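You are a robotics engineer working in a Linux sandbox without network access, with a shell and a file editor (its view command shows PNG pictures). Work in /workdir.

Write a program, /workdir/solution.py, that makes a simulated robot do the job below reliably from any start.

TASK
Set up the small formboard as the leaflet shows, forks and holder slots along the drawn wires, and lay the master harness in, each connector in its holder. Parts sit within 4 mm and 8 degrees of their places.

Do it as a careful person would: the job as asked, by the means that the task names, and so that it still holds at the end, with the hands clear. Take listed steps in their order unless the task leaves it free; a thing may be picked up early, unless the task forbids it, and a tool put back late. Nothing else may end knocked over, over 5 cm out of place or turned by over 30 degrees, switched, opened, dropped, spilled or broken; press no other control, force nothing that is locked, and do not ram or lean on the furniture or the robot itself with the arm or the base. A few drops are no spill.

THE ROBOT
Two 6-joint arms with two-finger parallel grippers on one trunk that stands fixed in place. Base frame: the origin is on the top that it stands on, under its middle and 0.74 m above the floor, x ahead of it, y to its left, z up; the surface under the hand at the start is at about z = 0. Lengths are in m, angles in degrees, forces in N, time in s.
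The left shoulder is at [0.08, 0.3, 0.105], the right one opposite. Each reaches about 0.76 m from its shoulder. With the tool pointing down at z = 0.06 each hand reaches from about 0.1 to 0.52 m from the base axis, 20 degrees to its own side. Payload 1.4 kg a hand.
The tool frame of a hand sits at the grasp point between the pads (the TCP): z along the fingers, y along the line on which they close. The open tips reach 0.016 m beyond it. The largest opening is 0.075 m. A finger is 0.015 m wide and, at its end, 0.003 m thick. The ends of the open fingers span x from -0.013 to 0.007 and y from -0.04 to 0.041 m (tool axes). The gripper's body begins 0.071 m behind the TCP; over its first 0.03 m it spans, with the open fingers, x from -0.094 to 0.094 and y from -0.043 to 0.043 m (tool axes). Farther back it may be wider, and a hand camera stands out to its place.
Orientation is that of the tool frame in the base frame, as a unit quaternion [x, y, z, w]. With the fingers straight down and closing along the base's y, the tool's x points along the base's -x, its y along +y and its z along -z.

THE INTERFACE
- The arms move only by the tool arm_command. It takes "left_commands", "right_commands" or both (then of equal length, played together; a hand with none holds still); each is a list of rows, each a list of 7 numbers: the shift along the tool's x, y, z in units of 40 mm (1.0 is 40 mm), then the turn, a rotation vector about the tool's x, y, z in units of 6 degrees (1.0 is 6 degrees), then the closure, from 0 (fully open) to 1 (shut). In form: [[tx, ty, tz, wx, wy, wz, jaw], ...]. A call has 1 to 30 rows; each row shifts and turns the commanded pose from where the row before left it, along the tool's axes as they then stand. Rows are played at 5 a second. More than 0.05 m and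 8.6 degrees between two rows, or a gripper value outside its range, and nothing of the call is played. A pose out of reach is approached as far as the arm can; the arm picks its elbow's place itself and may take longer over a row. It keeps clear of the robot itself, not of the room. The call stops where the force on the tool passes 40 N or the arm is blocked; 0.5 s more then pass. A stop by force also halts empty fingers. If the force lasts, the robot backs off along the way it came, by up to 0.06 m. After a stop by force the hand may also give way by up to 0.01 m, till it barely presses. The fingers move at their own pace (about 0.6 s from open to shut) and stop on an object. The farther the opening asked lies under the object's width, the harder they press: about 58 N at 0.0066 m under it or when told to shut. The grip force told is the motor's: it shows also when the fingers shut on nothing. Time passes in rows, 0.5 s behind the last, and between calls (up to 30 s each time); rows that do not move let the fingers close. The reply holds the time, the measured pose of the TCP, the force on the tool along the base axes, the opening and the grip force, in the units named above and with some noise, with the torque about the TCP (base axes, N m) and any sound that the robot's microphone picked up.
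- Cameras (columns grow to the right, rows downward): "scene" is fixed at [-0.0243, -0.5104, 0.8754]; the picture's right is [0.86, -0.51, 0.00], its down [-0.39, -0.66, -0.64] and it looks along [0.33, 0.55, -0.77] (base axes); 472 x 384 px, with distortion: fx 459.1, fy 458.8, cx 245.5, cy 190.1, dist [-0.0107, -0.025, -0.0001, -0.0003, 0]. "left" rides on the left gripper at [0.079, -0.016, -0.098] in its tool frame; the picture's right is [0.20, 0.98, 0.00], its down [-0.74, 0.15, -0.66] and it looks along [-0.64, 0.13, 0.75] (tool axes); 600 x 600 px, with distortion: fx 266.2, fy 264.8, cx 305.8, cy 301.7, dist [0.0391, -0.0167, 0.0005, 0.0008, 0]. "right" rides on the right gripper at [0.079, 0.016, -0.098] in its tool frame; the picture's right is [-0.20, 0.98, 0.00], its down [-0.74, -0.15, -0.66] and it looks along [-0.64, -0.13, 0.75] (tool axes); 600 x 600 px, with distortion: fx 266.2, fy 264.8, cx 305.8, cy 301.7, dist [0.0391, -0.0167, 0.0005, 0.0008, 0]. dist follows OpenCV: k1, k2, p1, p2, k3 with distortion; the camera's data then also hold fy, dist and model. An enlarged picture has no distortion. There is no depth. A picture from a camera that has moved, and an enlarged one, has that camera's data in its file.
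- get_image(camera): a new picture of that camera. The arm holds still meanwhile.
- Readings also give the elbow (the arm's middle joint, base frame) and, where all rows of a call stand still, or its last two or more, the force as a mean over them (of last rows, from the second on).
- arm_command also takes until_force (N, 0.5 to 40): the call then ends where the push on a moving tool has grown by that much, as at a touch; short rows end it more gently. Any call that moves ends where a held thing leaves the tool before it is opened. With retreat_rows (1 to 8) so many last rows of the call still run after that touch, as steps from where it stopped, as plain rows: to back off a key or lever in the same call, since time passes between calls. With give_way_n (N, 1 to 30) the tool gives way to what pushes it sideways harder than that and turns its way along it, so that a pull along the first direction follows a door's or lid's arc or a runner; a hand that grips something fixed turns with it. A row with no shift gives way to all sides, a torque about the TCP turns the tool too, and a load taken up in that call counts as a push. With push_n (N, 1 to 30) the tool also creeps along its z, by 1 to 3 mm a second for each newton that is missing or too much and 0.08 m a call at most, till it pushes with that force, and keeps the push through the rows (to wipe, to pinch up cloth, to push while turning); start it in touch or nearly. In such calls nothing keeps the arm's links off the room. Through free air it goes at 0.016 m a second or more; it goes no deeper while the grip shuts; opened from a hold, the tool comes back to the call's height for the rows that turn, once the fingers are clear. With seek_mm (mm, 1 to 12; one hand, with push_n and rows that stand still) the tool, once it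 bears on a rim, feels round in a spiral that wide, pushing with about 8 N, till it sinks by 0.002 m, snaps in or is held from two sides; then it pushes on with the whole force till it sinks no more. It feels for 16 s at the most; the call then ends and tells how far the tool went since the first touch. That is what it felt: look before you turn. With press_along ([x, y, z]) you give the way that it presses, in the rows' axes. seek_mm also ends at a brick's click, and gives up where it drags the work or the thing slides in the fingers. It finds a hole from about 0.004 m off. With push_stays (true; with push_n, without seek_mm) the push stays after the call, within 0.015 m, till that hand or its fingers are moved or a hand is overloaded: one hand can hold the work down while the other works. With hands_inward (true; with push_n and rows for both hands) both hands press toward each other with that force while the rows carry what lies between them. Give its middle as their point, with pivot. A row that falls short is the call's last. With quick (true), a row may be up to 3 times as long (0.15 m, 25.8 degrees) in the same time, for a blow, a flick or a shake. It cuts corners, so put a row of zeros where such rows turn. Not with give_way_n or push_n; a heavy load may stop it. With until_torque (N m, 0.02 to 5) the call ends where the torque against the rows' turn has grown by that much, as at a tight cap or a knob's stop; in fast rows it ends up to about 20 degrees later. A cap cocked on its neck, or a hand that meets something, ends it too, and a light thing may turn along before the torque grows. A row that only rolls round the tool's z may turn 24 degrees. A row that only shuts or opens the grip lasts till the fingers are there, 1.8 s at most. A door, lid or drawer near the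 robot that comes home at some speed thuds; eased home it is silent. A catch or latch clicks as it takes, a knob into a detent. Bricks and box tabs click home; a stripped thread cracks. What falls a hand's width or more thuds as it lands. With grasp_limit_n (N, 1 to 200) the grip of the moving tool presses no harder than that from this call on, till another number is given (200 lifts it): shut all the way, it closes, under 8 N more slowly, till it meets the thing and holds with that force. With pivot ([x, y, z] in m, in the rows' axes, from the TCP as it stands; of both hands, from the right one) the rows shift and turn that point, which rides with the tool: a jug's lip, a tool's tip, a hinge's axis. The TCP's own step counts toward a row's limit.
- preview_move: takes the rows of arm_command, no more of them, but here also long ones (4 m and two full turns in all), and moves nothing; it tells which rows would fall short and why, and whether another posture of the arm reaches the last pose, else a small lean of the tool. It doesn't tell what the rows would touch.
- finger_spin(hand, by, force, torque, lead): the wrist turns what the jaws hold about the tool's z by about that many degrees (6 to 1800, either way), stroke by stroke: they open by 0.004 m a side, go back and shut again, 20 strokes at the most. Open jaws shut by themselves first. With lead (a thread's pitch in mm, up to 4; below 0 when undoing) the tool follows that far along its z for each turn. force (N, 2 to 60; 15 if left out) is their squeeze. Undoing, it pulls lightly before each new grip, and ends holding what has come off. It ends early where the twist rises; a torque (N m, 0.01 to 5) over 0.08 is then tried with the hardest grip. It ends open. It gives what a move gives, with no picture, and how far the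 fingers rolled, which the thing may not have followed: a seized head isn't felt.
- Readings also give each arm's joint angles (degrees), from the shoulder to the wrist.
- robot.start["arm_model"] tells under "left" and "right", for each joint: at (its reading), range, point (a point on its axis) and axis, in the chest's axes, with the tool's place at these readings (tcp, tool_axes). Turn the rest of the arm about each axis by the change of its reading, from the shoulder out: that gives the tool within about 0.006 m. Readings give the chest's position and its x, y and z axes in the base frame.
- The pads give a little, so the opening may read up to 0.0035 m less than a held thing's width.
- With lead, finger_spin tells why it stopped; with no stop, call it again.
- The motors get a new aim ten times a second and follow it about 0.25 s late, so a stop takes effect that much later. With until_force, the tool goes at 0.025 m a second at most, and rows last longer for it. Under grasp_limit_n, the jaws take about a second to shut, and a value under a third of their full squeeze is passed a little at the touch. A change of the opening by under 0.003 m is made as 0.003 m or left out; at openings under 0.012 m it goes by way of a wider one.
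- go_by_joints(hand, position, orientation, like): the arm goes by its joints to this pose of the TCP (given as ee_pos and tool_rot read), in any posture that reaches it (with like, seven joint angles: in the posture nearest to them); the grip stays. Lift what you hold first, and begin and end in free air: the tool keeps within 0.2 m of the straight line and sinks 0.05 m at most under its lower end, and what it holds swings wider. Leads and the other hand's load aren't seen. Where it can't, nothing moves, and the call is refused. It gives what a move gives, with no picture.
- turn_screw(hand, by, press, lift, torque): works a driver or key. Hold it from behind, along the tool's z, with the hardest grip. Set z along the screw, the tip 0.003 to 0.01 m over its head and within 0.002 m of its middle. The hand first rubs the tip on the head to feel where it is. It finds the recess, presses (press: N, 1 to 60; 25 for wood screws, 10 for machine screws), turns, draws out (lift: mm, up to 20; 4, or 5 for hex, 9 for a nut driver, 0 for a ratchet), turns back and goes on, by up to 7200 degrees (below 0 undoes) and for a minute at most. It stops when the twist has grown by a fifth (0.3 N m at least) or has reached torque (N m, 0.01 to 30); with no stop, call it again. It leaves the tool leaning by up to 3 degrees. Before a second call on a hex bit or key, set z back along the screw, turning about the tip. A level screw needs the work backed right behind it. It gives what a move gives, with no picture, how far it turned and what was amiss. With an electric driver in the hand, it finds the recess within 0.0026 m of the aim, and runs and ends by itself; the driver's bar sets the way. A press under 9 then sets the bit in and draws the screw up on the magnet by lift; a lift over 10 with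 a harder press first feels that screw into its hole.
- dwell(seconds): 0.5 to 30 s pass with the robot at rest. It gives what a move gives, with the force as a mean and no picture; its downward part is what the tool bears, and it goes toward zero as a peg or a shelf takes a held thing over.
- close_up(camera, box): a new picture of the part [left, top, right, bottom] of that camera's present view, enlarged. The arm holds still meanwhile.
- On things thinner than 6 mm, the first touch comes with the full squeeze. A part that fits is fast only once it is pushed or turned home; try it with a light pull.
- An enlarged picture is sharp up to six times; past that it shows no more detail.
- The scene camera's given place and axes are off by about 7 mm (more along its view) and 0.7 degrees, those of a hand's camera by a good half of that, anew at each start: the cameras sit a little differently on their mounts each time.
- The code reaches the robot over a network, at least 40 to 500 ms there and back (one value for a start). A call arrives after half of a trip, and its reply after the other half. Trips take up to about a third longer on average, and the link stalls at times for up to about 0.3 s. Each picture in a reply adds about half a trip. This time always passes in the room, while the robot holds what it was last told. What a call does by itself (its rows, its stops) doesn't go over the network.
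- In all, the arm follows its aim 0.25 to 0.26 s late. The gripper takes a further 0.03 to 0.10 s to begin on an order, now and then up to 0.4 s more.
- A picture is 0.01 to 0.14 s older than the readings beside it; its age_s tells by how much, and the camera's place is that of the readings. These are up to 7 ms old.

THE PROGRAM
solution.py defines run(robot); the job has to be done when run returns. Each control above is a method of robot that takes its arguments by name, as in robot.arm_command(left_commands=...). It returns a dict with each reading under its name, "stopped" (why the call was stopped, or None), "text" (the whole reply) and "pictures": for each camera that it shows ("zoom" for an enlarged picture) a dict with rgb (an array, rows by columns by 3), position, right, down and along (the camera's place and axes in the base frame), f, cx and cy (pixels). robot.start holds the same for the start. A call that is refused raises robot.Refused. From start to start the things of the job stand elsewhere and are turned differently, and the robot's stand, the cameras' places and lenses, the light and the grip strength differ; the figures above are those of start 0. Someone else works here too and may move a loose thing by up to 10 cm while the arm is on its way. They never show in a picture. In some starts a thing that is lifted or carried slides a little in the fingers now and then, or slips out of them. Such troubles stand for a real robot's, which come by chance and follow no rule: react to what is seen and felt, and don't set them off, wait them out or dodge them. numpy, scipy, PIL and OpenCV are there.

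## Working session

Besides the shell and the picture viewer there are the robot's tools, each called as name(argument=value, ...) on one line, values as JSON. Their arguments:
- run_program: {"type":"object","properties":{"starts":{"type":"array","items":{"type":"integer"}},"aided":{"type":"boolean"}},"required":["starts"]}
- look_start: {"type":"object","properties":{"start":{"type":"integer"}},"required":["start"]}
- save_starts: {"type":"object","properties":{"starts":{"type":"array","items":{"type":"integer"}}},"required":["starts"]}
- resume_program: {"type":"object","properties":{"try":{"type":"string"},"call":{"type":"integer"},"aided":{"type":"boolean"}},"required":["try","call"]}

Start 0 reads:
t: 0.0
left_ee_pos: [0.3974, 0.2982, 0.1346]
left_tool_rot: [-0.001, 1.0, -0.001, -0.002]
left_force: [-0.5, -0.5, 0.0]
left_moment: [0.03, 0.01, -0.03]
left_width: 0.075
left_finger_force: 0.0
left_joint angles: [0.2, 25.1, 0.0, 71.7, 83.4, 89.9, 0.3]
left_elbow: [0.1916, 0.2989, 0.3439]
right_ee_pos: [0.3977, -0.2981, 0.1363]
right_tool_rot: [0.002, 1.0, 0.002, 0.0]
right_force: [-0.6, 0.1, 0.1]
right_moment: [-0.01, -0.03, -0.03]
right_width: 0.075
right_finger_force: 0.1
right_joint angles: [0.2, 25.0, 0.0, 71.4, 83.6, 89.8, 0.4]
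right_elbow: [0.1921, -0.299, 0.344]
chest position: [-0.0001, -0.0001, 0.1051]
chest axes: [[1.0, 0.0, 0.0], [0.0, 1.0, 0.0], [0.0, 0.0, 1.0]]
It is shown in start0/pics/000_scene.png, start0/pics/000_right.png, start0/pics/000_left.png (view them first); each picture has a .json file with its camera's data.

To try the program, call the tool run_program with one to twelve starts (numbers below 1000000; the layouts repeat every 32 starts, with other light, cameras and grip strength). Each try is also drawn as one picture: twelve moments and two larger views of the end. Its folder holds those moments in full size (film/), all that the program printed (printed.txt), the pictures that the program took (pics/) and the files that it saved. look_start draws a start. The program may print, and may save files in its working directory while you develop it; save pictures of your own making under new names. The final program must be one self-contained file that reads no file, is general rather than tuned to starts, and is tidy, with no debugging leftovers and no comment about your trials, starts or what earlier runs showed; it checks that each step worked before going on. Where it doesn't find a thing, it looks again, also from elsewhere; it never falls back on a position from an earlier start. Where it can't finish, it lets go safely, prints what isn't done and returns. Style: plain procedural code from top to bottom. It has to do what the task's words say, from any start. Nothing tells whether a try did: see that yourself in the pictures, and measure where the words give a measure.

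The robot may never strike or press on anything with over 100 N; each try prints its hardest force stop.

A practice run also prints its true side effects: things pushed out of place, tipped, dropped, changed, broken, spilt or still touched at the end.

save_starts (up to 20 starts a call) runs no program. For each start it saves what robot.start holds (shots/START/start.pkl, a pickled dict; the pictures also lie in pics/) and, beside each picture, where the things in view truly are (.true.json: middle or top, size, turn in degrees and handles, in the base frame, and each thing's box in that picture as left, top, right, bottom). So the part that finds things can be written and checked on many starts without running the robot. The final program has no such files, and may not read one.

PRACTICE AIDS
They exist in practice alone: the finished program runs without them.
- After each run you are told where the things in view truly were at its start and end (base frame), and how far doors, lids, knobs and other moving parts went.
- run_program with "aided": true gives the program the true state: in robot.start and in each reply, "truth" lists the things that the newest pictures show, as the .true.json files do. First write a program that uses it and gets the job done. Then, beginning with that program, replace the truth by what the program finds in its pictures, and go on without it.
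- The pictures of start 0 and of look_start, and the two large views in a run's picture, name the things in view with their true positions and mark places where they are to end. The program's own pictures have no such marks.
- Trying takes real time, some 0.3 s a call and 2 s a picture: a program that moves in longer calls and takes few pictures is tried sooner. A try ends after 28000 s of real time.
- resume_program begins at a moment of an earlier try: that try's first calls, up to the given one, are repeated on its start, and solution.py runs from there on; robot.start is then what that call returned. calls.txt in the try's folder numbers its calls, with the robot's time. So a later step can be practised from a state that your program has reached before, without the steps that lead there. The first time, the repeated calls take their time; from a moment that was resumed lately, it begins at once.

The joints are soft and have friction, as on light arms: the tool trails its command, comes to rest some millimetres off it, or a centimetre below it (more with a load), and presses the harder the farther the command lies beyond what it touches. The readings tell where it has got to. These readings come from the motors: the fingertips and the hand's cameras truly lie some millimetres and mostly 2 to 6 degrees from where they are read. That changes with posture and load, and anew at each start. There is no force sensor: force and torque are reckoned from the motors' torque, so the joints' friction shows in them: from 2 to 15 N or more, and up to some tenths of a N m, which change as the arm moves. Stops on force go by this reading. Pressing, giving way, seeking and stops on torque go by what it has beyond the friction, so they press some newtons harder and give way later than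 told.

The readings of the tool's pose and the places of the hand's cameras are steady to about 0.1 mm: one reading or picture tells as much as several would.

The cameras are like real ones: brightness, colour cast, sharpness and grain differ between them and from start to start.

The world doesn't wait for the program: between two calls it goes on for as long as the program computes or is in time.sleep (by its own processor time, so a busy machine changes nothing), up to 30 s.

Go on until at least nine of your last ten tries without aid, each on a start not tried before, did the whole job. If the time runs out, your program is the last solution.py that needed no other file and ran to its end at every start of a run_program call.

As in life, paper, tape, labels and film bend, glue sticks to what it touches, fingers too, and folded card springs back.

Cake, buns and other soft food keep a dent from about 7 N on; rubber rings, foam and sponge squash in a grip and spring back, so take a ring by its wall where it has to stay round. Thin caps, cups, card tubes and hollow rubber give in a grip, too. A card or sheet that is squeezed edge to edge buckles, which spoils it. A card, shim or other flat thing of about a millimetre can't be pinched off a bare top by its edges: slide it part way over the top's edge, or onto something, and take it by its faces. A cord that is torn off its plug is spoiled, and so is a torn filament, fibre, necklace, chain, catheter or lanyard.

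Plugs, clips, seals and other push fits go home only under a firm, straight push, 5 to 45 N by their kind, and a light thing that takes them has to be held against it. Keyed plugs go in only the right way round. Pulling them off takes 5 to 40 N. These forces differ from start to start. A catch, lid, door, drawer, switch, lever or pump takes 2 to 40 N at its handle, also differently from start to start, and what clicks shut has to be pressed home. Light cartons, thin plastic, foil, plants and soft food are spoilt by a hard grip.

```bash
cd /workdir; ls -laR . | head -50; for f in start0/pics/*.json; do echo $f; cat $f; echo; done; nproc; free -g; python3 -V; python3 -c "import cv2, scipy, numpy; print(cv2.__version__, scipy.__version__, numpy.__version__)"
```

```text
.:
total 16
drwxr-xr-x  4 agent agent 4096 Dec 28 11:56 .
drwxr-xr-x 22 root  root  4096 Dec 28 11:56 ..
drwxr-xr-x  2 agent agent 4096 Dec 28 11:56 pics
drwxr-xr-x  3 agent agent 4096 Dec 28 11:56 start0

./pics:
total 8
drwxr-xr-x 2 agent agent 4096 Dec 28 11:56 .
drwxr-xr-x 4 agent agent 4096 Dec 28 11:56 ..

./start0:
total 12
drwxr-xr-x 3 agent agent 4096 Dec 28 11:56 .
drwxr-xr-x 4 agent agent 4096 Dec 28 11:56 ..
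drwxr-xr-x 2 agent agent 4096 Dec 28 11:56 pics

./start0/pics:
total 1248
drwxr-xr-x 2 agent agent   4096 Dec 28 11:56 .
drwxr-xr-x 3 agent agent   4096 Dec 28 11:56 ..
-rw-r--r-- 1 agent agent    275 Jan  1  1970 000_left.json
-rw-r--r-- 1 agent agent 552697 Jan  1  1970 000_left.png
-rw-r--r-- 1 agent agent    277 Jan  1  1970 000_right.json
-rw-r--r-- 1 agent agent 402319 Jan  1  1970 000_right.png
-rw-r--r-- 1 agent agent    280 Jan  1  1970 000_scene.json
-rw-r--r-- 1 agent agent 298921 Jan  1  1970 000_scene.png
start0/pics/000_left.json
{"position": [0.3192, 0.2814, 0.2324], "right": [-0.204, 0.979, -0.0012], "down": [0.7406, 0.1551, 0.6537], "along": [0.6402, 0.1325, -0.7567], "f": 266.2, "cx": 305.8, "cy": 301.7, "fy": 264.8, "dist": [0.0391, -0.0167, 0.0005, 0.0008, 0], "model": "radial", "age_s": 0.119}
start0/pics/000_right.json
{"position": [0.3189, -0.2807, 0.234], "right": [0.2074, 0.9782, 0.0031], "down": [0.7383, -0.1585, 0.6556], "along": [0.6418, -0.1338, -0.7551], "f": 266.2, "cx": 305.8, "cy": 301.7, "fy": 264.8, "dist": [0.0391, -0.0167, 0.0005, 0.0008, 0], "model": "radial", "age_s": 0.102}
start0/pics/000_scene.json
{"position": [-0.0243, -0.5104, 0.8754], "right": [0.8599, -0.5105, 0.0], "down": [-0.3923, -0.6608, -0.6399], "along": [0.3266, 0.5503, -0.7684], "f": 459.1, "cx": 245.5, "cy": 190.1, "fy": 458.8, "dist": [-0.0107, -0.025, -0.0001, -0.0003, 0], "model": "radial", "age_s": 0.114}
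2
               total        used        free      shared  buff/cache   available
Mem:               3           0           3           0           0           3
Swap:              0           0           0
Python 3.13.15
4.12.0 1.16.1 2.3.5
```

View /workdir/start0/pics/000_scene.png

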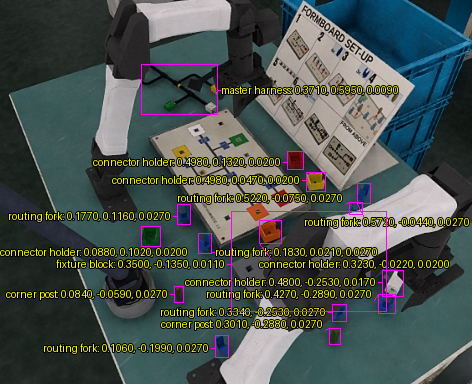

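View /workdir/start0/pics/000_right.png

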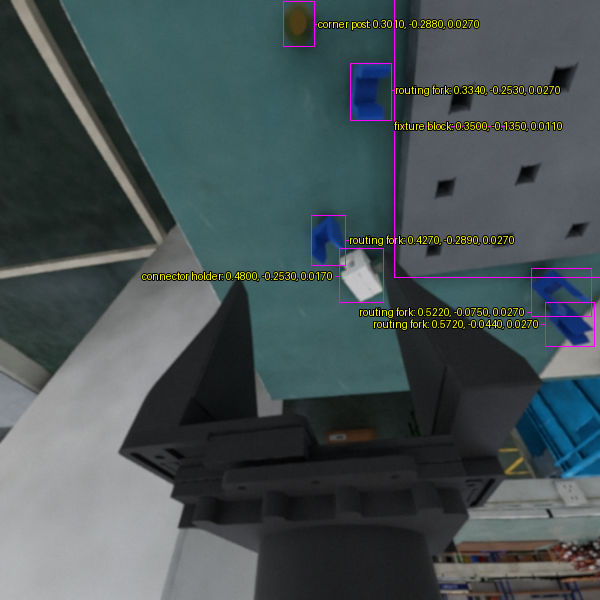

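View /workdir/start0/pics/000_left.png

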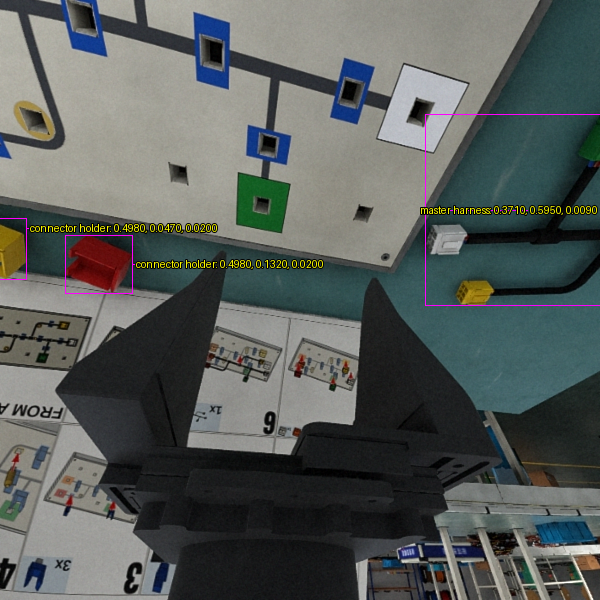

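save_starts(starts=[0,1,2,3,4,5,6,7,8,9,10,11,12,13,14,15,16,17,18,19])

```text
shots/0: start.pkl, pics/000_scene.true.json, pics/000_right.true.json, pics/000_left.true.json
shots/1: start.pkl, pics/000_scene.true.json, pics/000_right.true.json, pics/000_left.true.json
shots/2: start.pkl, pics/000_scene.true.json, pics/000_right.true.json, pics/000_left.true.json
shots/3: start.pkl, pics/000_scene.true.json, pics/000_right.true.json, pics/000_left.true.json
shots/4: start.pkl, pics/000_scene.true.json, pics/000_right.true.json, pics/000_left.true.json
shots/5: start.pkl, pics/000_scene.true.json, pics/000_right.true.json, pics/000_left.true.json
shots/6: start.pkl, pics/000_scene.true.json, pics/000_right.true.json, pics/000_left.true.json
shots/7: start.pkl, pics/000_scene.true.json, pics/000_right.true.json, pics/000_left.true.json
shots/8: start.pkl, pics/000_scene.true.json, pics/000_right.true.json, pics/000_left.true.json
shots/9: start.pkl, pics/000_scene.true.json, pics/000_right.true.json, pics/000_left.true.json
shots/10: start.pkl, pics/000_scene.true.json, pics/000_right.true.json, pics/000_left.true.json
shots/11: start.pkl, pics/000_scene.true.json, pics/000_right.true.json, pics/000_left.true.json
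shots/12: start.pkl, pics/000_scene.true.json, pics/000_right.true.json, pics/000_left.true.json
shots/13: start.pkl, pics/000_scene.true.json, pics/000_right.true.json, pics/000_left.true.json
shots/14: start.pkl, pics/000_scene.true.json, pics/000_right.true.json, pics/000_left.true.json
shots/15: start.pkl, pics/000_scene.true.json, pics/000_right.true.json, pics/000_left.true.json
shots/16: start.pkl, pics/000_scene.true.json, pics/000_right.true.json, pics/000_left.true.json
shots/17: start.pkl, pics/000_scene.true.json, pics/000_right.true.json, pics/000_left.true.json
shots/18: start.pkl, pics/000_scene.true.json, pics/000_right.true.json, pics/000_left.true.json
shots/19: start.pkl, pics/000_scene.true.json, pics/000_right.true.json, pics/000_left.true.json
```

look_start(start=1)

```text
t: 0.0
left_ee_pos: [0.3994, 0.2975, 0.1187]
left_tool_rot: [-0.001, 1.0, -0.002, 0.003]
left_force: [0.2, 0.3, 0.2]
left_moment: [0.03, 0.0, 0.0]
left_width: 0.075
left_finger_force: 0.1
left_joint angles: [0.2, 24.7, 0.0, 75.8, 79.2, 89.8, 0.4]
left_elbow: [0.1899, 0.299, 0.3449]
right_ee_pos: [0.3994, -0.298, 0.1307]
right_tool_rot: [0.001, 1.0, 0.001, 0.003]
right_force: [0.5, 0.3, 0.0]
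right_moment: [0.0, -0.01, 0.02]
right_width: 0.075
right_finger_force: 0.0
right_joint angles: [0.2, 24.9, 0.0, 72.8, 82.0, 89.9, 0.3]
right_elbow: [0.1911, -0.2989, 0.344]
chest position: [-0.0, 0.0001, 0.1049]
chest axes: [[1.0, 0.0, 0.0], [0.0, 1.0, 0.0], [0.0, 0.0, 1.0]]
pictures: runs/002_start1/pics/000_scene.png, runs/002_start1/pics/000_right.png, runs/002_start1/pics/000_left.png
```

```bash
cd /workdir; ls -R shots/0 runs; for c in scene left right; do cat shots/0/pics/000_$c.true.json; echo; done; python3 -c "
import pickle
d=pickle.load(open('shots/0/start.pkl','rb'))
for k,v in d.items():
    if k!='pictures': print(k, v)
for k,v in d['pictures'].items():
    print(k, {a:(b if a!='rgb' else b.shape) for a,b in v.items()})
"
```

```text
runs:
002_start1

runs/002_start1:
pics

runs/002_start1/pics:
000_left.json
000_left.png
000_right.json
000_right.png
000_scene.json
000_scene.png

shots/0:
pics
start.pkl

shots/0/pics:
000_left.json
000_left.png
000_left.true.json
000_right.json
000_right.png
000_right.true.json
000_scene.json
000_scene.png
000_scene.true.json
{"time_s": 0.0, "things": [{"name": "routing fork", "centre": [0.183, 0.021, 0.027], "size": [0.014, 0.023, 0.054], "yaw": 109.0, "tilt": 0, "foot_top_z": [0.0, 0.054], "box": [198, 233, 211, 253]}, {"name": "routing fork", "centre": [0.427, -0.289, 0.027], "size": [0.014, 0.023, 0.054], "yaw": -146.0, "tilt": 0, "foot_top_z": [0.0, 0.054], "box": [378, 294, 395, 313]}, {"name": "routing fork", "centre": [0.522, -0.075, 0.027], "size": [0.014, 0.023, 0.054], "yaw": 52.0, "tilt": 0, "foot_top_z": [0.0, 0.054], "box": [349, 202, 362, 214]}, {"name": "routing fork", "centre": [0.572, -0.044, 0.027], "size": [0.014, 0.023, 0.054], "yaw": -73.0, "tilt": 0, "foot_top_z": [0.0, 0.054], "box": [357, 183, 370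, 203]}, {"name": "routing fork", "centre": [0.177, 0.116, 0.027], "size": [0.014, 0.023, 0.054], "yaw": 80.0, "tilt": 0, "foot_top_z": [0.0, 0.054], "box": [177, 204, 190, 224]}, {"name": "routing fork", "centre": [0.106, -0.199, 0.027], "size": [0.014, 0.023, 0.054], "yaw": -3.0, "tilt": 0, "foot_top_z": [0.0, 0.054], "box": [215, 335, 228, 357]}, {"name": "routing fork", "centre": [0.334, -0.253, 0.027], "size": [0.014, 0.023, 0.054], "yaw": 82.0, "tilt": 0, "foot_top_z": [0.0, 0.054], "box": [332, 304, 346, 321]}, {"name": "corner post", "centre": [0.301, -0.288, 0.027], "size": [0.015, 0.015, 0.053], "yaw": 28.0, "tilt": 0, "foot_top_z": [0.0, 0.053], "box": [329, 328, 340, 344]}, {"name": "corner post", "centre": [0.084, -0.059, 0.027], "size": [0.015, 0.015, 0.053], "yaw": -84.0, "tilt": 0, "foot_top_z": [0.0, 0.053], "box": [174, 286, 183, 302]}, {"name": "connector holder", "centre": [0.48, -0.253, 0.017], "size": [0.037, 0.033, 0.039], "yaw": 26.0, "tilt": 90, "foot_top_z": [0.0, 0.033], "box": [382, 270, 403, 296]}, {"name": "connector holder", "centre": [0.323, -0.022, 0.02], "size": [0.037, 0.033, 0.039], "yaw": 173.0, "tilt": 0, "foot_top_z": [0.0, 0.039], "box": [259, 220, 281, 243]}, {"name": "connector holder", "centre": [0.088, 0.102, 0.02], "size": [0.037, 0.033, 0.039], "yaw": 57.0, "tilt": 0, "foot_top_z": [0.0, 0.039], "box": [141, 226, 160, 246]}, {"name": "connector holder", "centre": [0.498, 0.047, 0.02], "size": [0.037, 0.033, 0.039], "yaw": 159.0, "tilt": 0, "foot_top_z": [0.0, 0.039], "box": [306, 172, 325, 191]}, {"name": "connector holder", "centre": [0.498, 0.132, 0.02], "size": [0.037, 0.033, 0.039], "yaw": 66.0, "tilt": 0, "foot_top_z": [0.0, 0.039], "box": [287, 151, 303, 169]}, {"name": "master harness", "centre": [0.371, 0.595, 0.009],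 "size": [0.346, 0.174, 0.018], "yaw": 104.0, "tilt": 0, "foot_top_z": [0.0, 0.018], "box": [141, 64, 217, 114]}, {"name": "fixture block", "centre": [0.35, -0.135, 0.011], "size": [0.176, 0.28, 0.021], "yaw": -90.0, "tilt": 0, "foot_top_z": [0.0, 0.021], "box": [231, 211, 386, 311]}]}
{"time_s": 0.0, "things": [{"name": "routing fork", "centre": [0.183, 0.021, 0.027], "size": [0.014, 0.023, 0.054], "yaw": 109.0, "tilt": 0, "foot_top_z": [0.0, 0.054]}, {"name": "routing fork", "centre": [0.427, -0.289, 0.027], "size": [0.014, 0.023, 0.054], "yaw": -146.0, "tilt": 0, "foot_top_z": [0.0, 0.054]}, {"name": "routing fork", "centre": [0.522, -0.075, 0.027], "size": [0.014, 0.023, 0.054], "yaw": 52.0, "tilt": 0, "foot_top_z": [0.0, 0.054]}, {"name": "routing fork", "centre": [0.572, -0.044, 0.027], "size": [0.014, 0.023, 0.054], "yaw": -73.0, "tilt": 0, "foot_top_z": [0.0, 0.054]}, {"name": "routing fork", "centre": [0.177, 0.116, 0.027], "size": [0.014, 0.023, 0.054], "yaw": 80.0, "tilt": 0, "foot_top_z": [0.0, 0.054]}, {"name": "routing fork", "centre": [0.106, -0.199, 0.027], "size": [0.014, 0.023, 0.054], "yaw": -3.0, "tilt": 0, "foot_top_z": [0.0, 0.054]}, {"name": "routing fork", "centre": [0.334, -0.253, 0.027], "size": [0.014, 0.023, 0.054], "yaw": 82.0, "tilt": 0, "foot_top_z": [0.0, 0.054]}, {"name": "corner post", "centre": [0.301, -0.288, 0.027], "size": [0.015, 0.015, 0.053], "yaw": 28.0, "tilt": 0, "foot_top_z": [0.0, 0.053]}, {"name": "corner post", "centre": [0.084, -0.059, 0.027], "size": [0.015, 0.015, 0.053], "yaw": -84.0, "tilt": 0, "foot_top_z": [0.0, 0.053]}, {"name": "connector holder", "centre": [0.48, -0.253, 0.017], "size": [0.037, 0.033, 0.039], "yaw": 26.0, "tilt": 90, "foot_top_z": [0.0, 0.033]}, {"name": "connector holder", "centre": [0.323, -0.022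, 0.02], "size": [0.037, 0.033, 0.039], "yaw": 173.0, "tilt": 0, "foot_top_z": [0.0, 0.039]}, {"name": "connector holder", "centre": [0.088, 0.102, 0.02], "size": [0.037, 0.033, 0.039], "yaw": 57.0, "tilt": 0, "foot_top_z": [0.0, 0.039]}, {"name": "connector holder", "centre": [0.498, 0.047, 0.02], "size": [0.037, 0.033, 0.039], "yaw": 159.0, "tilt": 0, "foot_top_z": [0.0, 0.039], "box": [-16, 218, 26, 279]}, {"name": "connector holder", "centre": [0.498, 0.132, 0.02], "size": [0.037, 0.033, 0.039], "yaw": 66.0, "tilt": 0, "foot_top_z": [0.0, 0.039], "box": [65, 235, 132, 293]}, {"name": "master harness", "centre": [0.371, 0.595, 0.009], "size": [0.346, 0.174, 0.018], "yaw": 104.0, "tilt": 0, "foot_top_z": [0.0, 0.018], "box": [425, 114, 629, 305]}, {"name": "fixture block", "centre": [0.35, -0.135, 0.011], "size": [0.176, 0.28, 0.021], "yaw": -90.0, "tilt": 0, "foot_top_z": [0.0, 0.021]}]}
{"time_s": 0.0, "things": [{"name": "routing fork", "centre": [0.183, 0.021, 0.027], "size": [0.014, 0.023, 0.054], "yaw": 109.0, "tilt": 0, "foot_top_z": [0.0, 0.054]}, {"name": "routing fork", "centre": [0.427, -0.289, 0.027], "size": [0.014, 0.023, 0.054], "yaw": -146.0, "tilt": 0, "foot_top_z": [0.0, 0.054], "box": [311, 215, 345, 265]}, {"name": "routing fork", "centre": [0.522, -0.075, 0.027], "size": [0.014, 0.023, 0.054], "yaw": 52.0, "tilt": 0, "foot_top_z": [0.0, 0.054], "box": [531, 268, 591, 316]}, {"name": "routing fork", "centre": [0.572, -0.044, 0.027], "size": [0.014, 0.023, 0.054], "yaw": -73.0, "tilt": 0, "foot_top_z": [0.0, 0.054], "box": [545, 302, 594, 346]}, {"name": "routing fork", "centre": [0.177, 0.116, 0.027], "size": [0.014, 0.023, 0.054], "yaw": 80.0, "tilt": 0, "foot_top_z": [0.0, 0.054]}, {"name": "routing fork", "centre": [0.106, -0.199, 0.027], "size":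 [0.014, 0.023, 0.054], "yaw": -3.0, "tilt": 0, "foot_top_z": [0.0, 0.054]}, {"name": "routing fork", "centre": [0.334, -0.253, 0.027], "size": [0.014, 0.023, 0.054], "yaw": 82.0, "tilt": 0, "foot_top_z": [0.0, 0.054], "box": [350, 63, 391, 120]}, {"name": "corner post", "centre": [0.301, -0.288, 0.027], "size": [0.015, 0.015, 0.053], "yaw": 28.0, "tilt": 0, "foot_top_z": [0.0, 0.053], "box": [283, 1, 314, 46]}, {"name": "corner post", "centre": [0.084, -0.059, 0.027], "size": [0.015, 0.015, 0.053], "yaw": -84.0, "tilt": 0, "foot_top_z": [0.0, 0.053]}, {"name": "connector holder", "centre": [0.48, -0.253, 0.017], "size": [0.037, 0.033, 0.039], "yaw": 26.0, "tilt": 90, "foot_top_z": [0.0, 0.033], "box": [339, 248, 383, 302]}, {"name": "connector holder", "centre": [0.323, -0.022, 0.02], "size": [0.037, 0.033, 0.039], "yaw": 173.0, "tilt": 0, "foot_top_z": [0.0, 0.039]}, {"name": "connector holder", "centre": [0.088, 0.102, 0.02], "size": [0.037, 0.033, 0.039], "yaw": 57.0, "tilt": 0, "foot_top_z": [0.0, 0.039]}, {"name": "connector holder", "centre": [0.498, 0.047, 0.02], "size": [0.037, 0.033, 0.039], "yaw": 159.0, "tilt": 0, "foot_top_z": [0.0, 0.039]}, {"name": "connector holder", "centre": [0.498, 0.132, 0.02], "size": [0.037, 0.033, 0.039], "yaw": 66.0, "tilt": 0, "foot_top_z": [0.0, 0.039]}, {"name": "master harness", "centre": [0.371, 0.595, 0.009], "size": [0.346, 0.174, 0.018], "yaw": 104.0, "tilt": 0, "foot_top_z": [0.0, 0.018]}, {"name": "fixture block", "centre": [0.35, -0.135, 0.011], "size": [0.176, 0.28, 0.021], "yaw": -90.0, "tilt": 0, "foot_top_z": [0.0, 0.021], "box": [394, -19, 629, 277]}]}
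stopped None
text t: 0.0
left_ee_pos: [0.3974, 0.2982, 0.1346]
left_tool_rot: [-0.001, 1.0, -0.001, -0.002]
left_force: [-0.5, -0.5, 0.0]
left_moment: [0.03, 0.01, -0.03]
left_width: 0.075
left_finger_force: 0.0
left_joint angles: [0.2, 25.1, 0.0, 71.7, 83.4, 89.9, 0.3]
left_elbow: [0.1916, 0.2989, 0.3439]
right_ee_pos: [0.3977, -0.2981, 0.1363]
right_tool_rot: [0.002, 1.0, 0.002, 0.0]
right_force: [-0.6, 0.1, 0.1]
right_moment: [-0.01, -0.03, -0.03]
right_width: 0.075
right_finger_force: 0.1
right_joint angles: [0.2, 25.0, 0.0, 71.4, 83.6, 89.8, 0.4]
right_elbow: [0.1921, -0.299, 0.344]
chest position: [-0.0001, -0.0001, 0.1051]
chest axes: [[1.0, 0.0, 0.0], [0.0, 1.0, 0.0], [0.0, 0.0, 1.0]]
t 0.0
left_ee_pos [0.3974, 0.2982, 0.1346]
left_tool_rot [-0.001, 1.0, -0.001, -0.002]
left_force [-0.5, -0.5, 0.0]
left_moment [0.03, 0.01, -0.03]
left_width 0.075
left_finger_force 0.0
left_joint angles [0.2, 25.1, 0.0, 71.7, 83.4, 89.9, 0.3]
left_elbow [0.1916, 0.2989, 0.3439]
right_ee_pos [0.3977, -0.2981, 0.1363]
right_tool_rot [0.002, 1.0, 0.002, 0.0]
right_force [-0.6, 0.1, 0.1]
right_moment [-0.01, -0.03, -0.03]
right_width 0.075
right_finger_force 0.1
right_joint angles [0.2, 25.0, 0.0, 71.4, 83.6, 89.8, 0.4]
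right_elbow [0.1921, -0.299, 0.344]
chest position [-0.0001, -0.0001, 0.1051]
chest axes [[1.0, 0.0, 0.0], [0.0, 1.0, 0.0], [0.0, 0.0, 1.0]]
arm_model {'left': {'at': [0.22, 25.08, 0.0, 71.74, 83.37, 89.88, 0.34], 'range': [[-148.0, 173.0], [-88.0, 118.0], [0.0, 0.0], [2.0, 175.0], [-88.0, 88.0], [2.0, 178.0], [-118.0, 118.0]], 'point': [[0.06, 0.3, -0.0409], [0.08, 0.2999, 0.0], [0.08, 0.2999, 0.0], [0.1919, 0.2995, 0.2391], [0.4423, 0.2985, 0.2696], [0.4815, 0.2984, 0.1955], [0.4419, 0.2984, 0.1603]], 'axis': [[0.0, 0.0, -1.0], [0.0039, 1.0, 0.0], [0.0, 0.0, 0.0], [0.0039, 1.0, 0.0], [0.0039, 1.0, 0.0], [1.0, -0.0039, -0.0033], [0.0033, 0.0022, 1.0]], 'slides': [False, False, False, False, False, False, False], 'tcp': [0.3975, 0.2981, 0.0295], 'tool_axes': [[-1.0, -0.002, 0.0033], [-0.002, 1.0, -0.0022], [-0.0033, -0.0022, -1.0]]}, 'right': {'at': [0.21, 25.02, 0.0, 71.37, 83.64, 89.84, 0.42], 'range': [[-148.0, 173.0], [-88.0, 118.0], [0.0, 0.0], [2.0, 175.0], [-88.0, 88.0], [2.0, 178.0], [-118.0, 118.0]], 'point': [[0.06, -0.3, -0.0409], [0.08, -0.2999, 0.0], [0.08, -0.2999, 0.0], [0.1917, -0.2995, 0.2393], [0.4418, -0.2986, 0.2716], [0.4813, -0.2985, 0.1976], [0.4418, -0.2985, 0.1623]], 'axis': [[0.0, 0.0, 1.0], [-0.0037, 1.0, 0.0], [0.0, 0.0, 0.0], [-0.0037, 1.0, 0.0], [-0.0037, 1.0, 0.0], [-1.0, -0.0037, 0.0005], [-0.0005, 0.0028, -1.0]], 'slides': [False, False, False, False, False, False, False], 'tcp': [0.3977, -0.298, 0.0313], 'tool_axes': [[-1.0, 0.0037, 0.0005], [0.0037, 1.0, 0.0028], [-0.0005, 0.0028, -1.0]]}}
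scene {'position': array([-0.0243, -0.5104,  0.8754]), 'right': array([ 0.8599, -0.5105,  0.    ]), 'down': array([-0.3923, -0.6608, -0.6399]), 'along': array([ 0.3266,  0.5503, -0.7684]), 'f': 459.1, 'cx': 245.5, 'cy': 190.1, 'fy': 458.8, 'dist': array([-0.0107, -0.025 , -0.0001, -0.0003,  0.    ]), 'model': 'radial', 'age_s': 0.114, 'rgb': (384, 472, 3)}
right {'position': array([ 0.3189, -0.2807,  0.234 ]), 'right': array([0.2074, 0.9782, 0.0031]), 'down': array([ 0.7383, -0.1585,  0.6556]), 'along': array([ 0.6418, -0.1338, -0.7551]), 'f': 266.2, 'cx': 305.8, 'cy': 301.7, 'fy': 264.8, 'dist': array([ 0.0391, -0.0167,  0.0005,  0.0008,  0.    ]), 'model': 'radial', 'age_s': 0.102, 'rgb': (600, 600, 3)}
left {'position': array([0.3192, 0.2814, 0.2324]), 'right': array([-0.204 ,  0.979 , -0.0012]), 'down': array([0.7406, 0.1551, 0.6537]), 'along': array([ 0.6402,  0.1325, -0.7567]), 'f': 266.2, 'cx': 305.8, 'cy': 301.7, 'fy': 264.8, 'dist': array([ 0.0391, -0.0167,  0.0005,  0.0008,  0.    ]), 'model': 'radial', 'age_s': 0.119, 'rgb': (600, 600, 3)}
```

View /workdir/runs/002_start1/pics/000_scene.png

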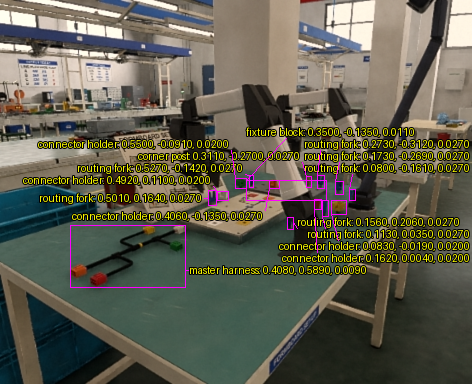

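```bash
mkdir -p /workdir/dev/v; cd /workdir; cat > dev/sheet.py <<'E'
import pickle, numpy as np, cv2,sys
def load(s): return pickle.load(open(f'/workdir/shots/{s}/start.pkl','rb'))
if __name__=='__main__':
    ims=[]
    for s in range(20):
        d=load(s); p=d['pictures']['scene']
        print(s,p['rgb'].shape,p['position'],p['along'],p['f'], d['pictures']['left']['rgb'].shape, d['pictures']['left']['f'], d['left_ee_pos'], d['right_ee_pos'])
        im=cv2.resize(p['rgb'],(472,384)).copy(); cv2.putText(im,str(s),(5,25),0,0.9,(255,255,0),2); ims.append(im)
    for k in range(0,20,12):
        t=ims[k:k+12]
        while len(t)%4: t.append(np.zeros_like(t[0]))
        g=np.vstack([np.hstack(t[i:i+4]) for i in range(0,len(t),4)])
        cv2.imwrite(f'dev/v/scenes{k}.png',g[...,::-1])
E
python3 dev/sheet.py
```

```text
0 (384, 472, 3) [-0.0243 -0.5104  0.8754] [ 0.3266  0.5503 -0.7684] 459.1 (600, 600, 3) 266.2 [0.3974, 0.2982, 0.1346] [0.3977, -0.2981, 0.1363]
1 (384, 472, 3) [-0.3095  1.1465  0.4148] [ 0.5422 -0.7963 -0.2683] 358.3 (600, 600, 3) 266.2 [0.3994, 0.2975, 0.1187] [0.3994, -0.298, 0.1307]
2 (384, 472, 3) [-0.2226 -0.8168  0.9202] [ 0.3798  0.6873 -0.6192] 522.1 (600, 600, 3) 266.2 [0.3977, 0.2979, 0.135] [0.3962, -0.2976, 0.1355]
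3 (384, 472, 3) [-0.9171 -1.0547  0.7679] [ 0.6972  0.6244 -0.3521] 522.1 (600, 600, 3) 266.2 [0.3998, 0.2977, 0.1185] [0.3979, -0.2979, 0.1309]
4 (384, 472, 3) [-0.2934 -0.5505  0.8303] [ 0.5335  0.5292 -0.6598] 514.2 (600, 600, 3) 266.2 [0.3987, 0.2977, 0.1264] [0.3982, -0.298, 0.1309]
5 (384, 472, 3) [-0.1916 -0.2199  1.0241] [ 0.4198  0.3069 -0.8542] 452.7 (600, 600, 3) 266.2 [0.3983, 0.2978, 0.1316] [0.3977, -0.2981, 0.131]
6 (384, 472, 3) [-0.0069  0.263   1.2389] [ 0.1737 -0.0324 -0.9843] 406.1 (600, 600, 3) 266.2 [0.3987, 0.2977, 0.1315] [0.3992, -0.2983, 0.1304]
7 (384, 472, 3) [-0.6581  1.2375  1.3603] [ 0.5166 -0.54   -0.6645] 522.1 (600, 600, 3) 266.2 [0.398, 0.2975, 0.1381] [0.3987, -0.2984, 0.1308]
8 (384, 472, 3) [-0.3309 -0.6517  1.1882] [ 0.4594  0.4695 -0.754 ] 522.1 (600, 600, 3) 266.2 [0.3983, 0.2979, 0.1327] [0.3981, -0.298, 0.1311]
9 (384, 472, 3) [-0.0822  0.5155  1.4768] [ 0.331 -0.196 -0.923] 522.1 (600, 600, 3) 266.2 [0.3997, 0.2977, 0.1146] [0.3972, -0.2979, 0.1314]
10 (384, 472, 3) [-0.0634 -0.1388  1.1723] [ 0.2896  0.0366 -0.9564] 405.5 (600, 600, 3) 266.2 [0.3975, 0.2983, 0.1319] [0.3993, -0.298, 0.1303]
11 (384, 472, 3) [-0.4168  1.4209  1.3254] [ 0.3529 -0.6639 -0.6594] 522.1 (600, 600, 3) 266.2 [0.3997, 0.2975, 0.1076] [0.3978, -0.2978, 0.1307]
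12 (384, 472, 3) [-0.1881  0.3233  1.5127] [ 0.3232 -0.0587 -0.9445] 522.1 (600, 600, 3) 266.2 [0.3968, 0.2979, 0.1324] [0.3983, -0.2975, 0.131]
13 (384, 472, 3) [-0.1764 -0.5547  0.8674] [ 0.4262  0.5616 -0.7092] 509.5 (600, 600, 3) 266.2 [0.3975, 0.298, 0.1313] [0.3984, -0.2979, 0.1309]
14 (384, 472, 3) [-0.0506 -0.4447  1.057 ] [ 0.2843  0.3394 -0.8966] 392.0 (600, 600, 3) 266.2 [0.3981, 0.2976, 0.1351] [0.3984, -0.2976, 0.1308]
15 (384, 472, 3) [-0.5478 -0.6917  1.0316] [ 0.5687  0.5198 -0.6374] 522.1 (600, 600, 3) 266.2 [0.3984, 0.2978, 0.1312] [0.3984, -0.2983, 0.1309]
16 (384, 472, 3) [-0.0177  0.7357  0.9646] [ 0.3778 -0.4642 -0.8011] 416.1 (600, 600, 3) 266.2 [0.3982, 0.2998, 0.1324] [0.3995, -0.298, 0.1302]
17 (384, 472, 3) [-0.6122  0.8756  1.5842] [ 0.4458 -0.3852 -0.808 ] 522.1 (600, 600, 3) 266.2 [0.3989, 0.2979, 0.1306] [0.3976, -0.2979, 0.1297]
18 (384, 472, 3) [-0.6151  0.9432  0.8812] [ 0.6412 -0.5671 -0.517 ] 521.7 (600, 600, 3) 266.2 [0.3992, 0.2982, 0.1182] [0.1585, -0.5396, 0.1311]
19 (384, 472, 3) [-0.2357 -0.6649  0.76  ] [ 0.4368  0.6672 -0.6034] 473.5 (600, 600, 3) 266.2 [0.398, 0.2976, 0.1316] [0.3988, -0.2983, 0.1306]
```

View /workdir/dev/v/scenes0.png

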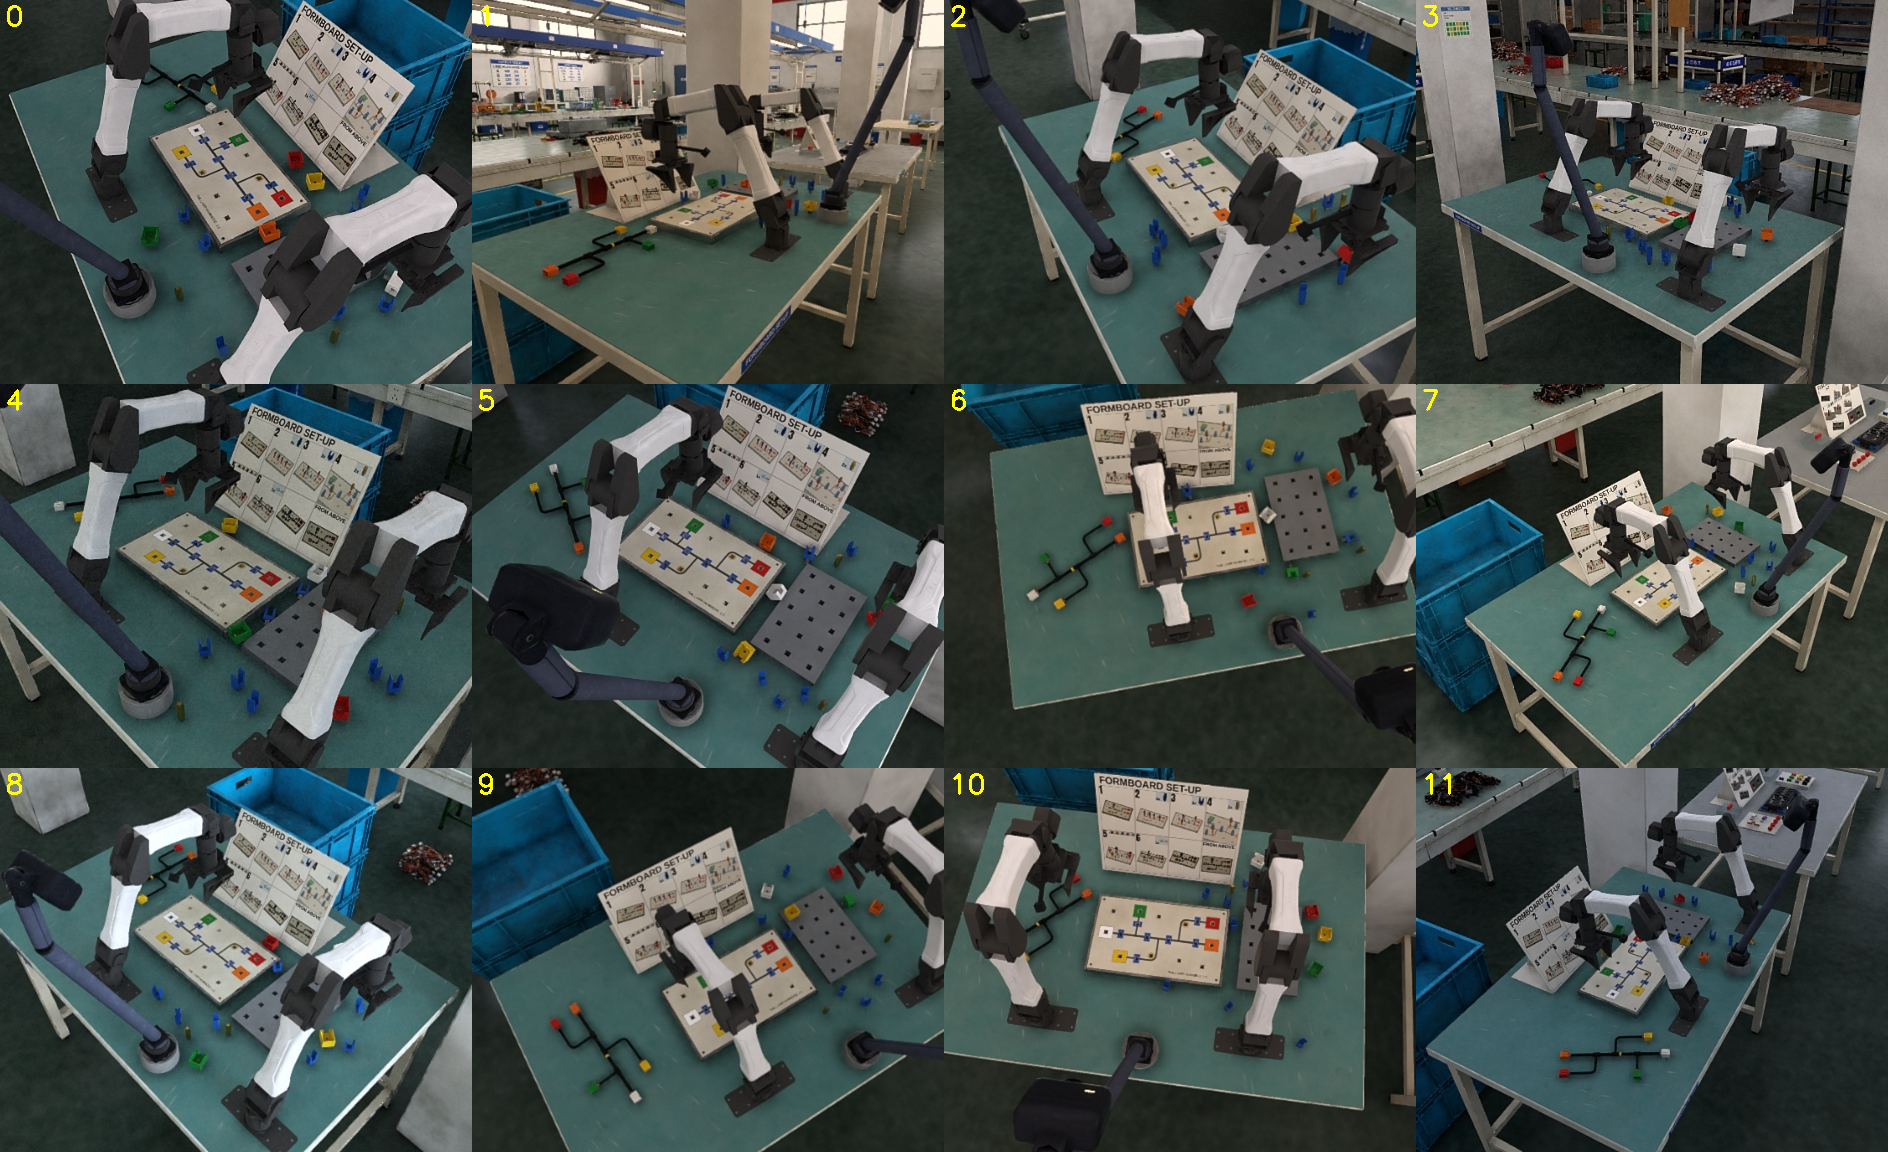

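View /workdir/dev/v/scenes12.png

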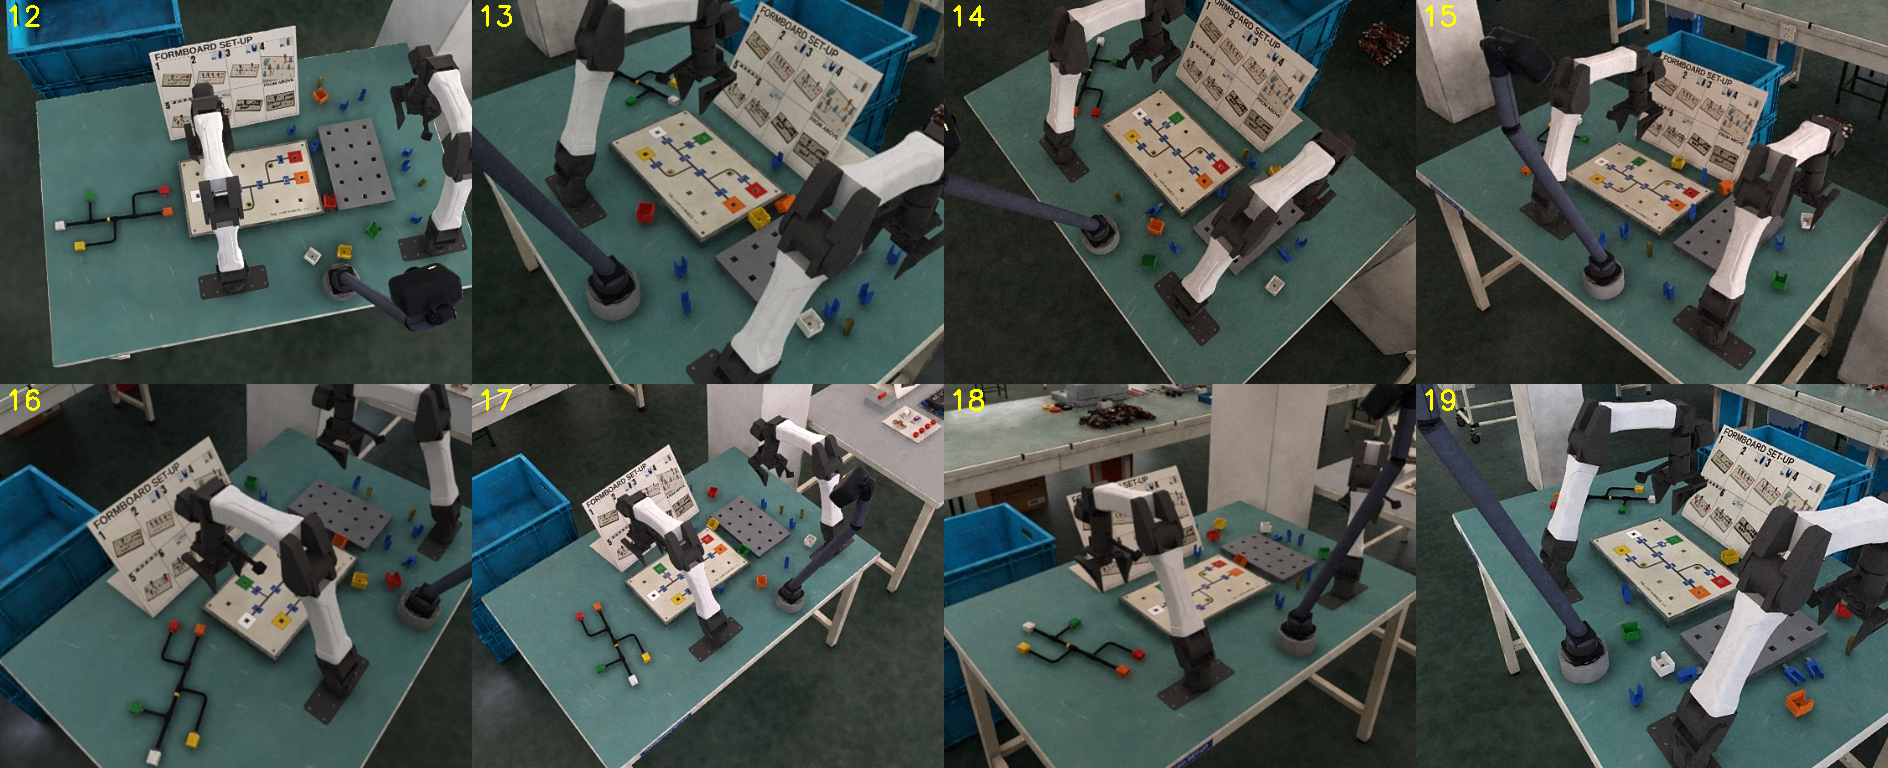

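save_starts(starts=[20,21,22,23,24,25,26,27,28,29,30,31])

```text
shots/20: start.pkl, pics/000_scene.true.json, pics/000_right.true.json, pics/000_left.true.json
shots/21: start.pkl, pics/000_scene.true.json, pics/000_right.true.json, pics/000_left.true.json
shots/22: start.pkl, pics/000_scene.true.json, pics/000_right.true.json, pics/000_left.true.json
shots/23: start.pkl, pics/000_scene.true.json, pics/000_right.true.json, pics/000_left.true.json
shots/24: start.pkl, pics/000_scene.true.json, pics/000_right.true.json, pics/000_left.true.json
shots/25: start.pkl, pics/000_scene.true.json, pics/000_right.true.json, pics/000_left.true.json
shots/26: start.pkl, pics/000_scene.true.json, pics/000_right.true.json, pics/000_left.true.json
shots/27: start.pkl, pics/000_scene.true.json, pics/000_right.true.json, pics/000_left.true.json
shots/28: start.pkl, pics/000_scene.true.json, pics/000_right.true.json, pics/000_left.true.json
shots/29: start.pkl, pics/000_scene.true.json, pics/000_right.true.json, pics/000_left.true.json
shots/30: start.pkl, pics/000_scene.true.json, pics/000_right.true.json, pics/000_left.true.json
shots/31: start.pkl, pics/000_scene.true.json, pics/000_right.true.json, pics/000_left.true.json
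```

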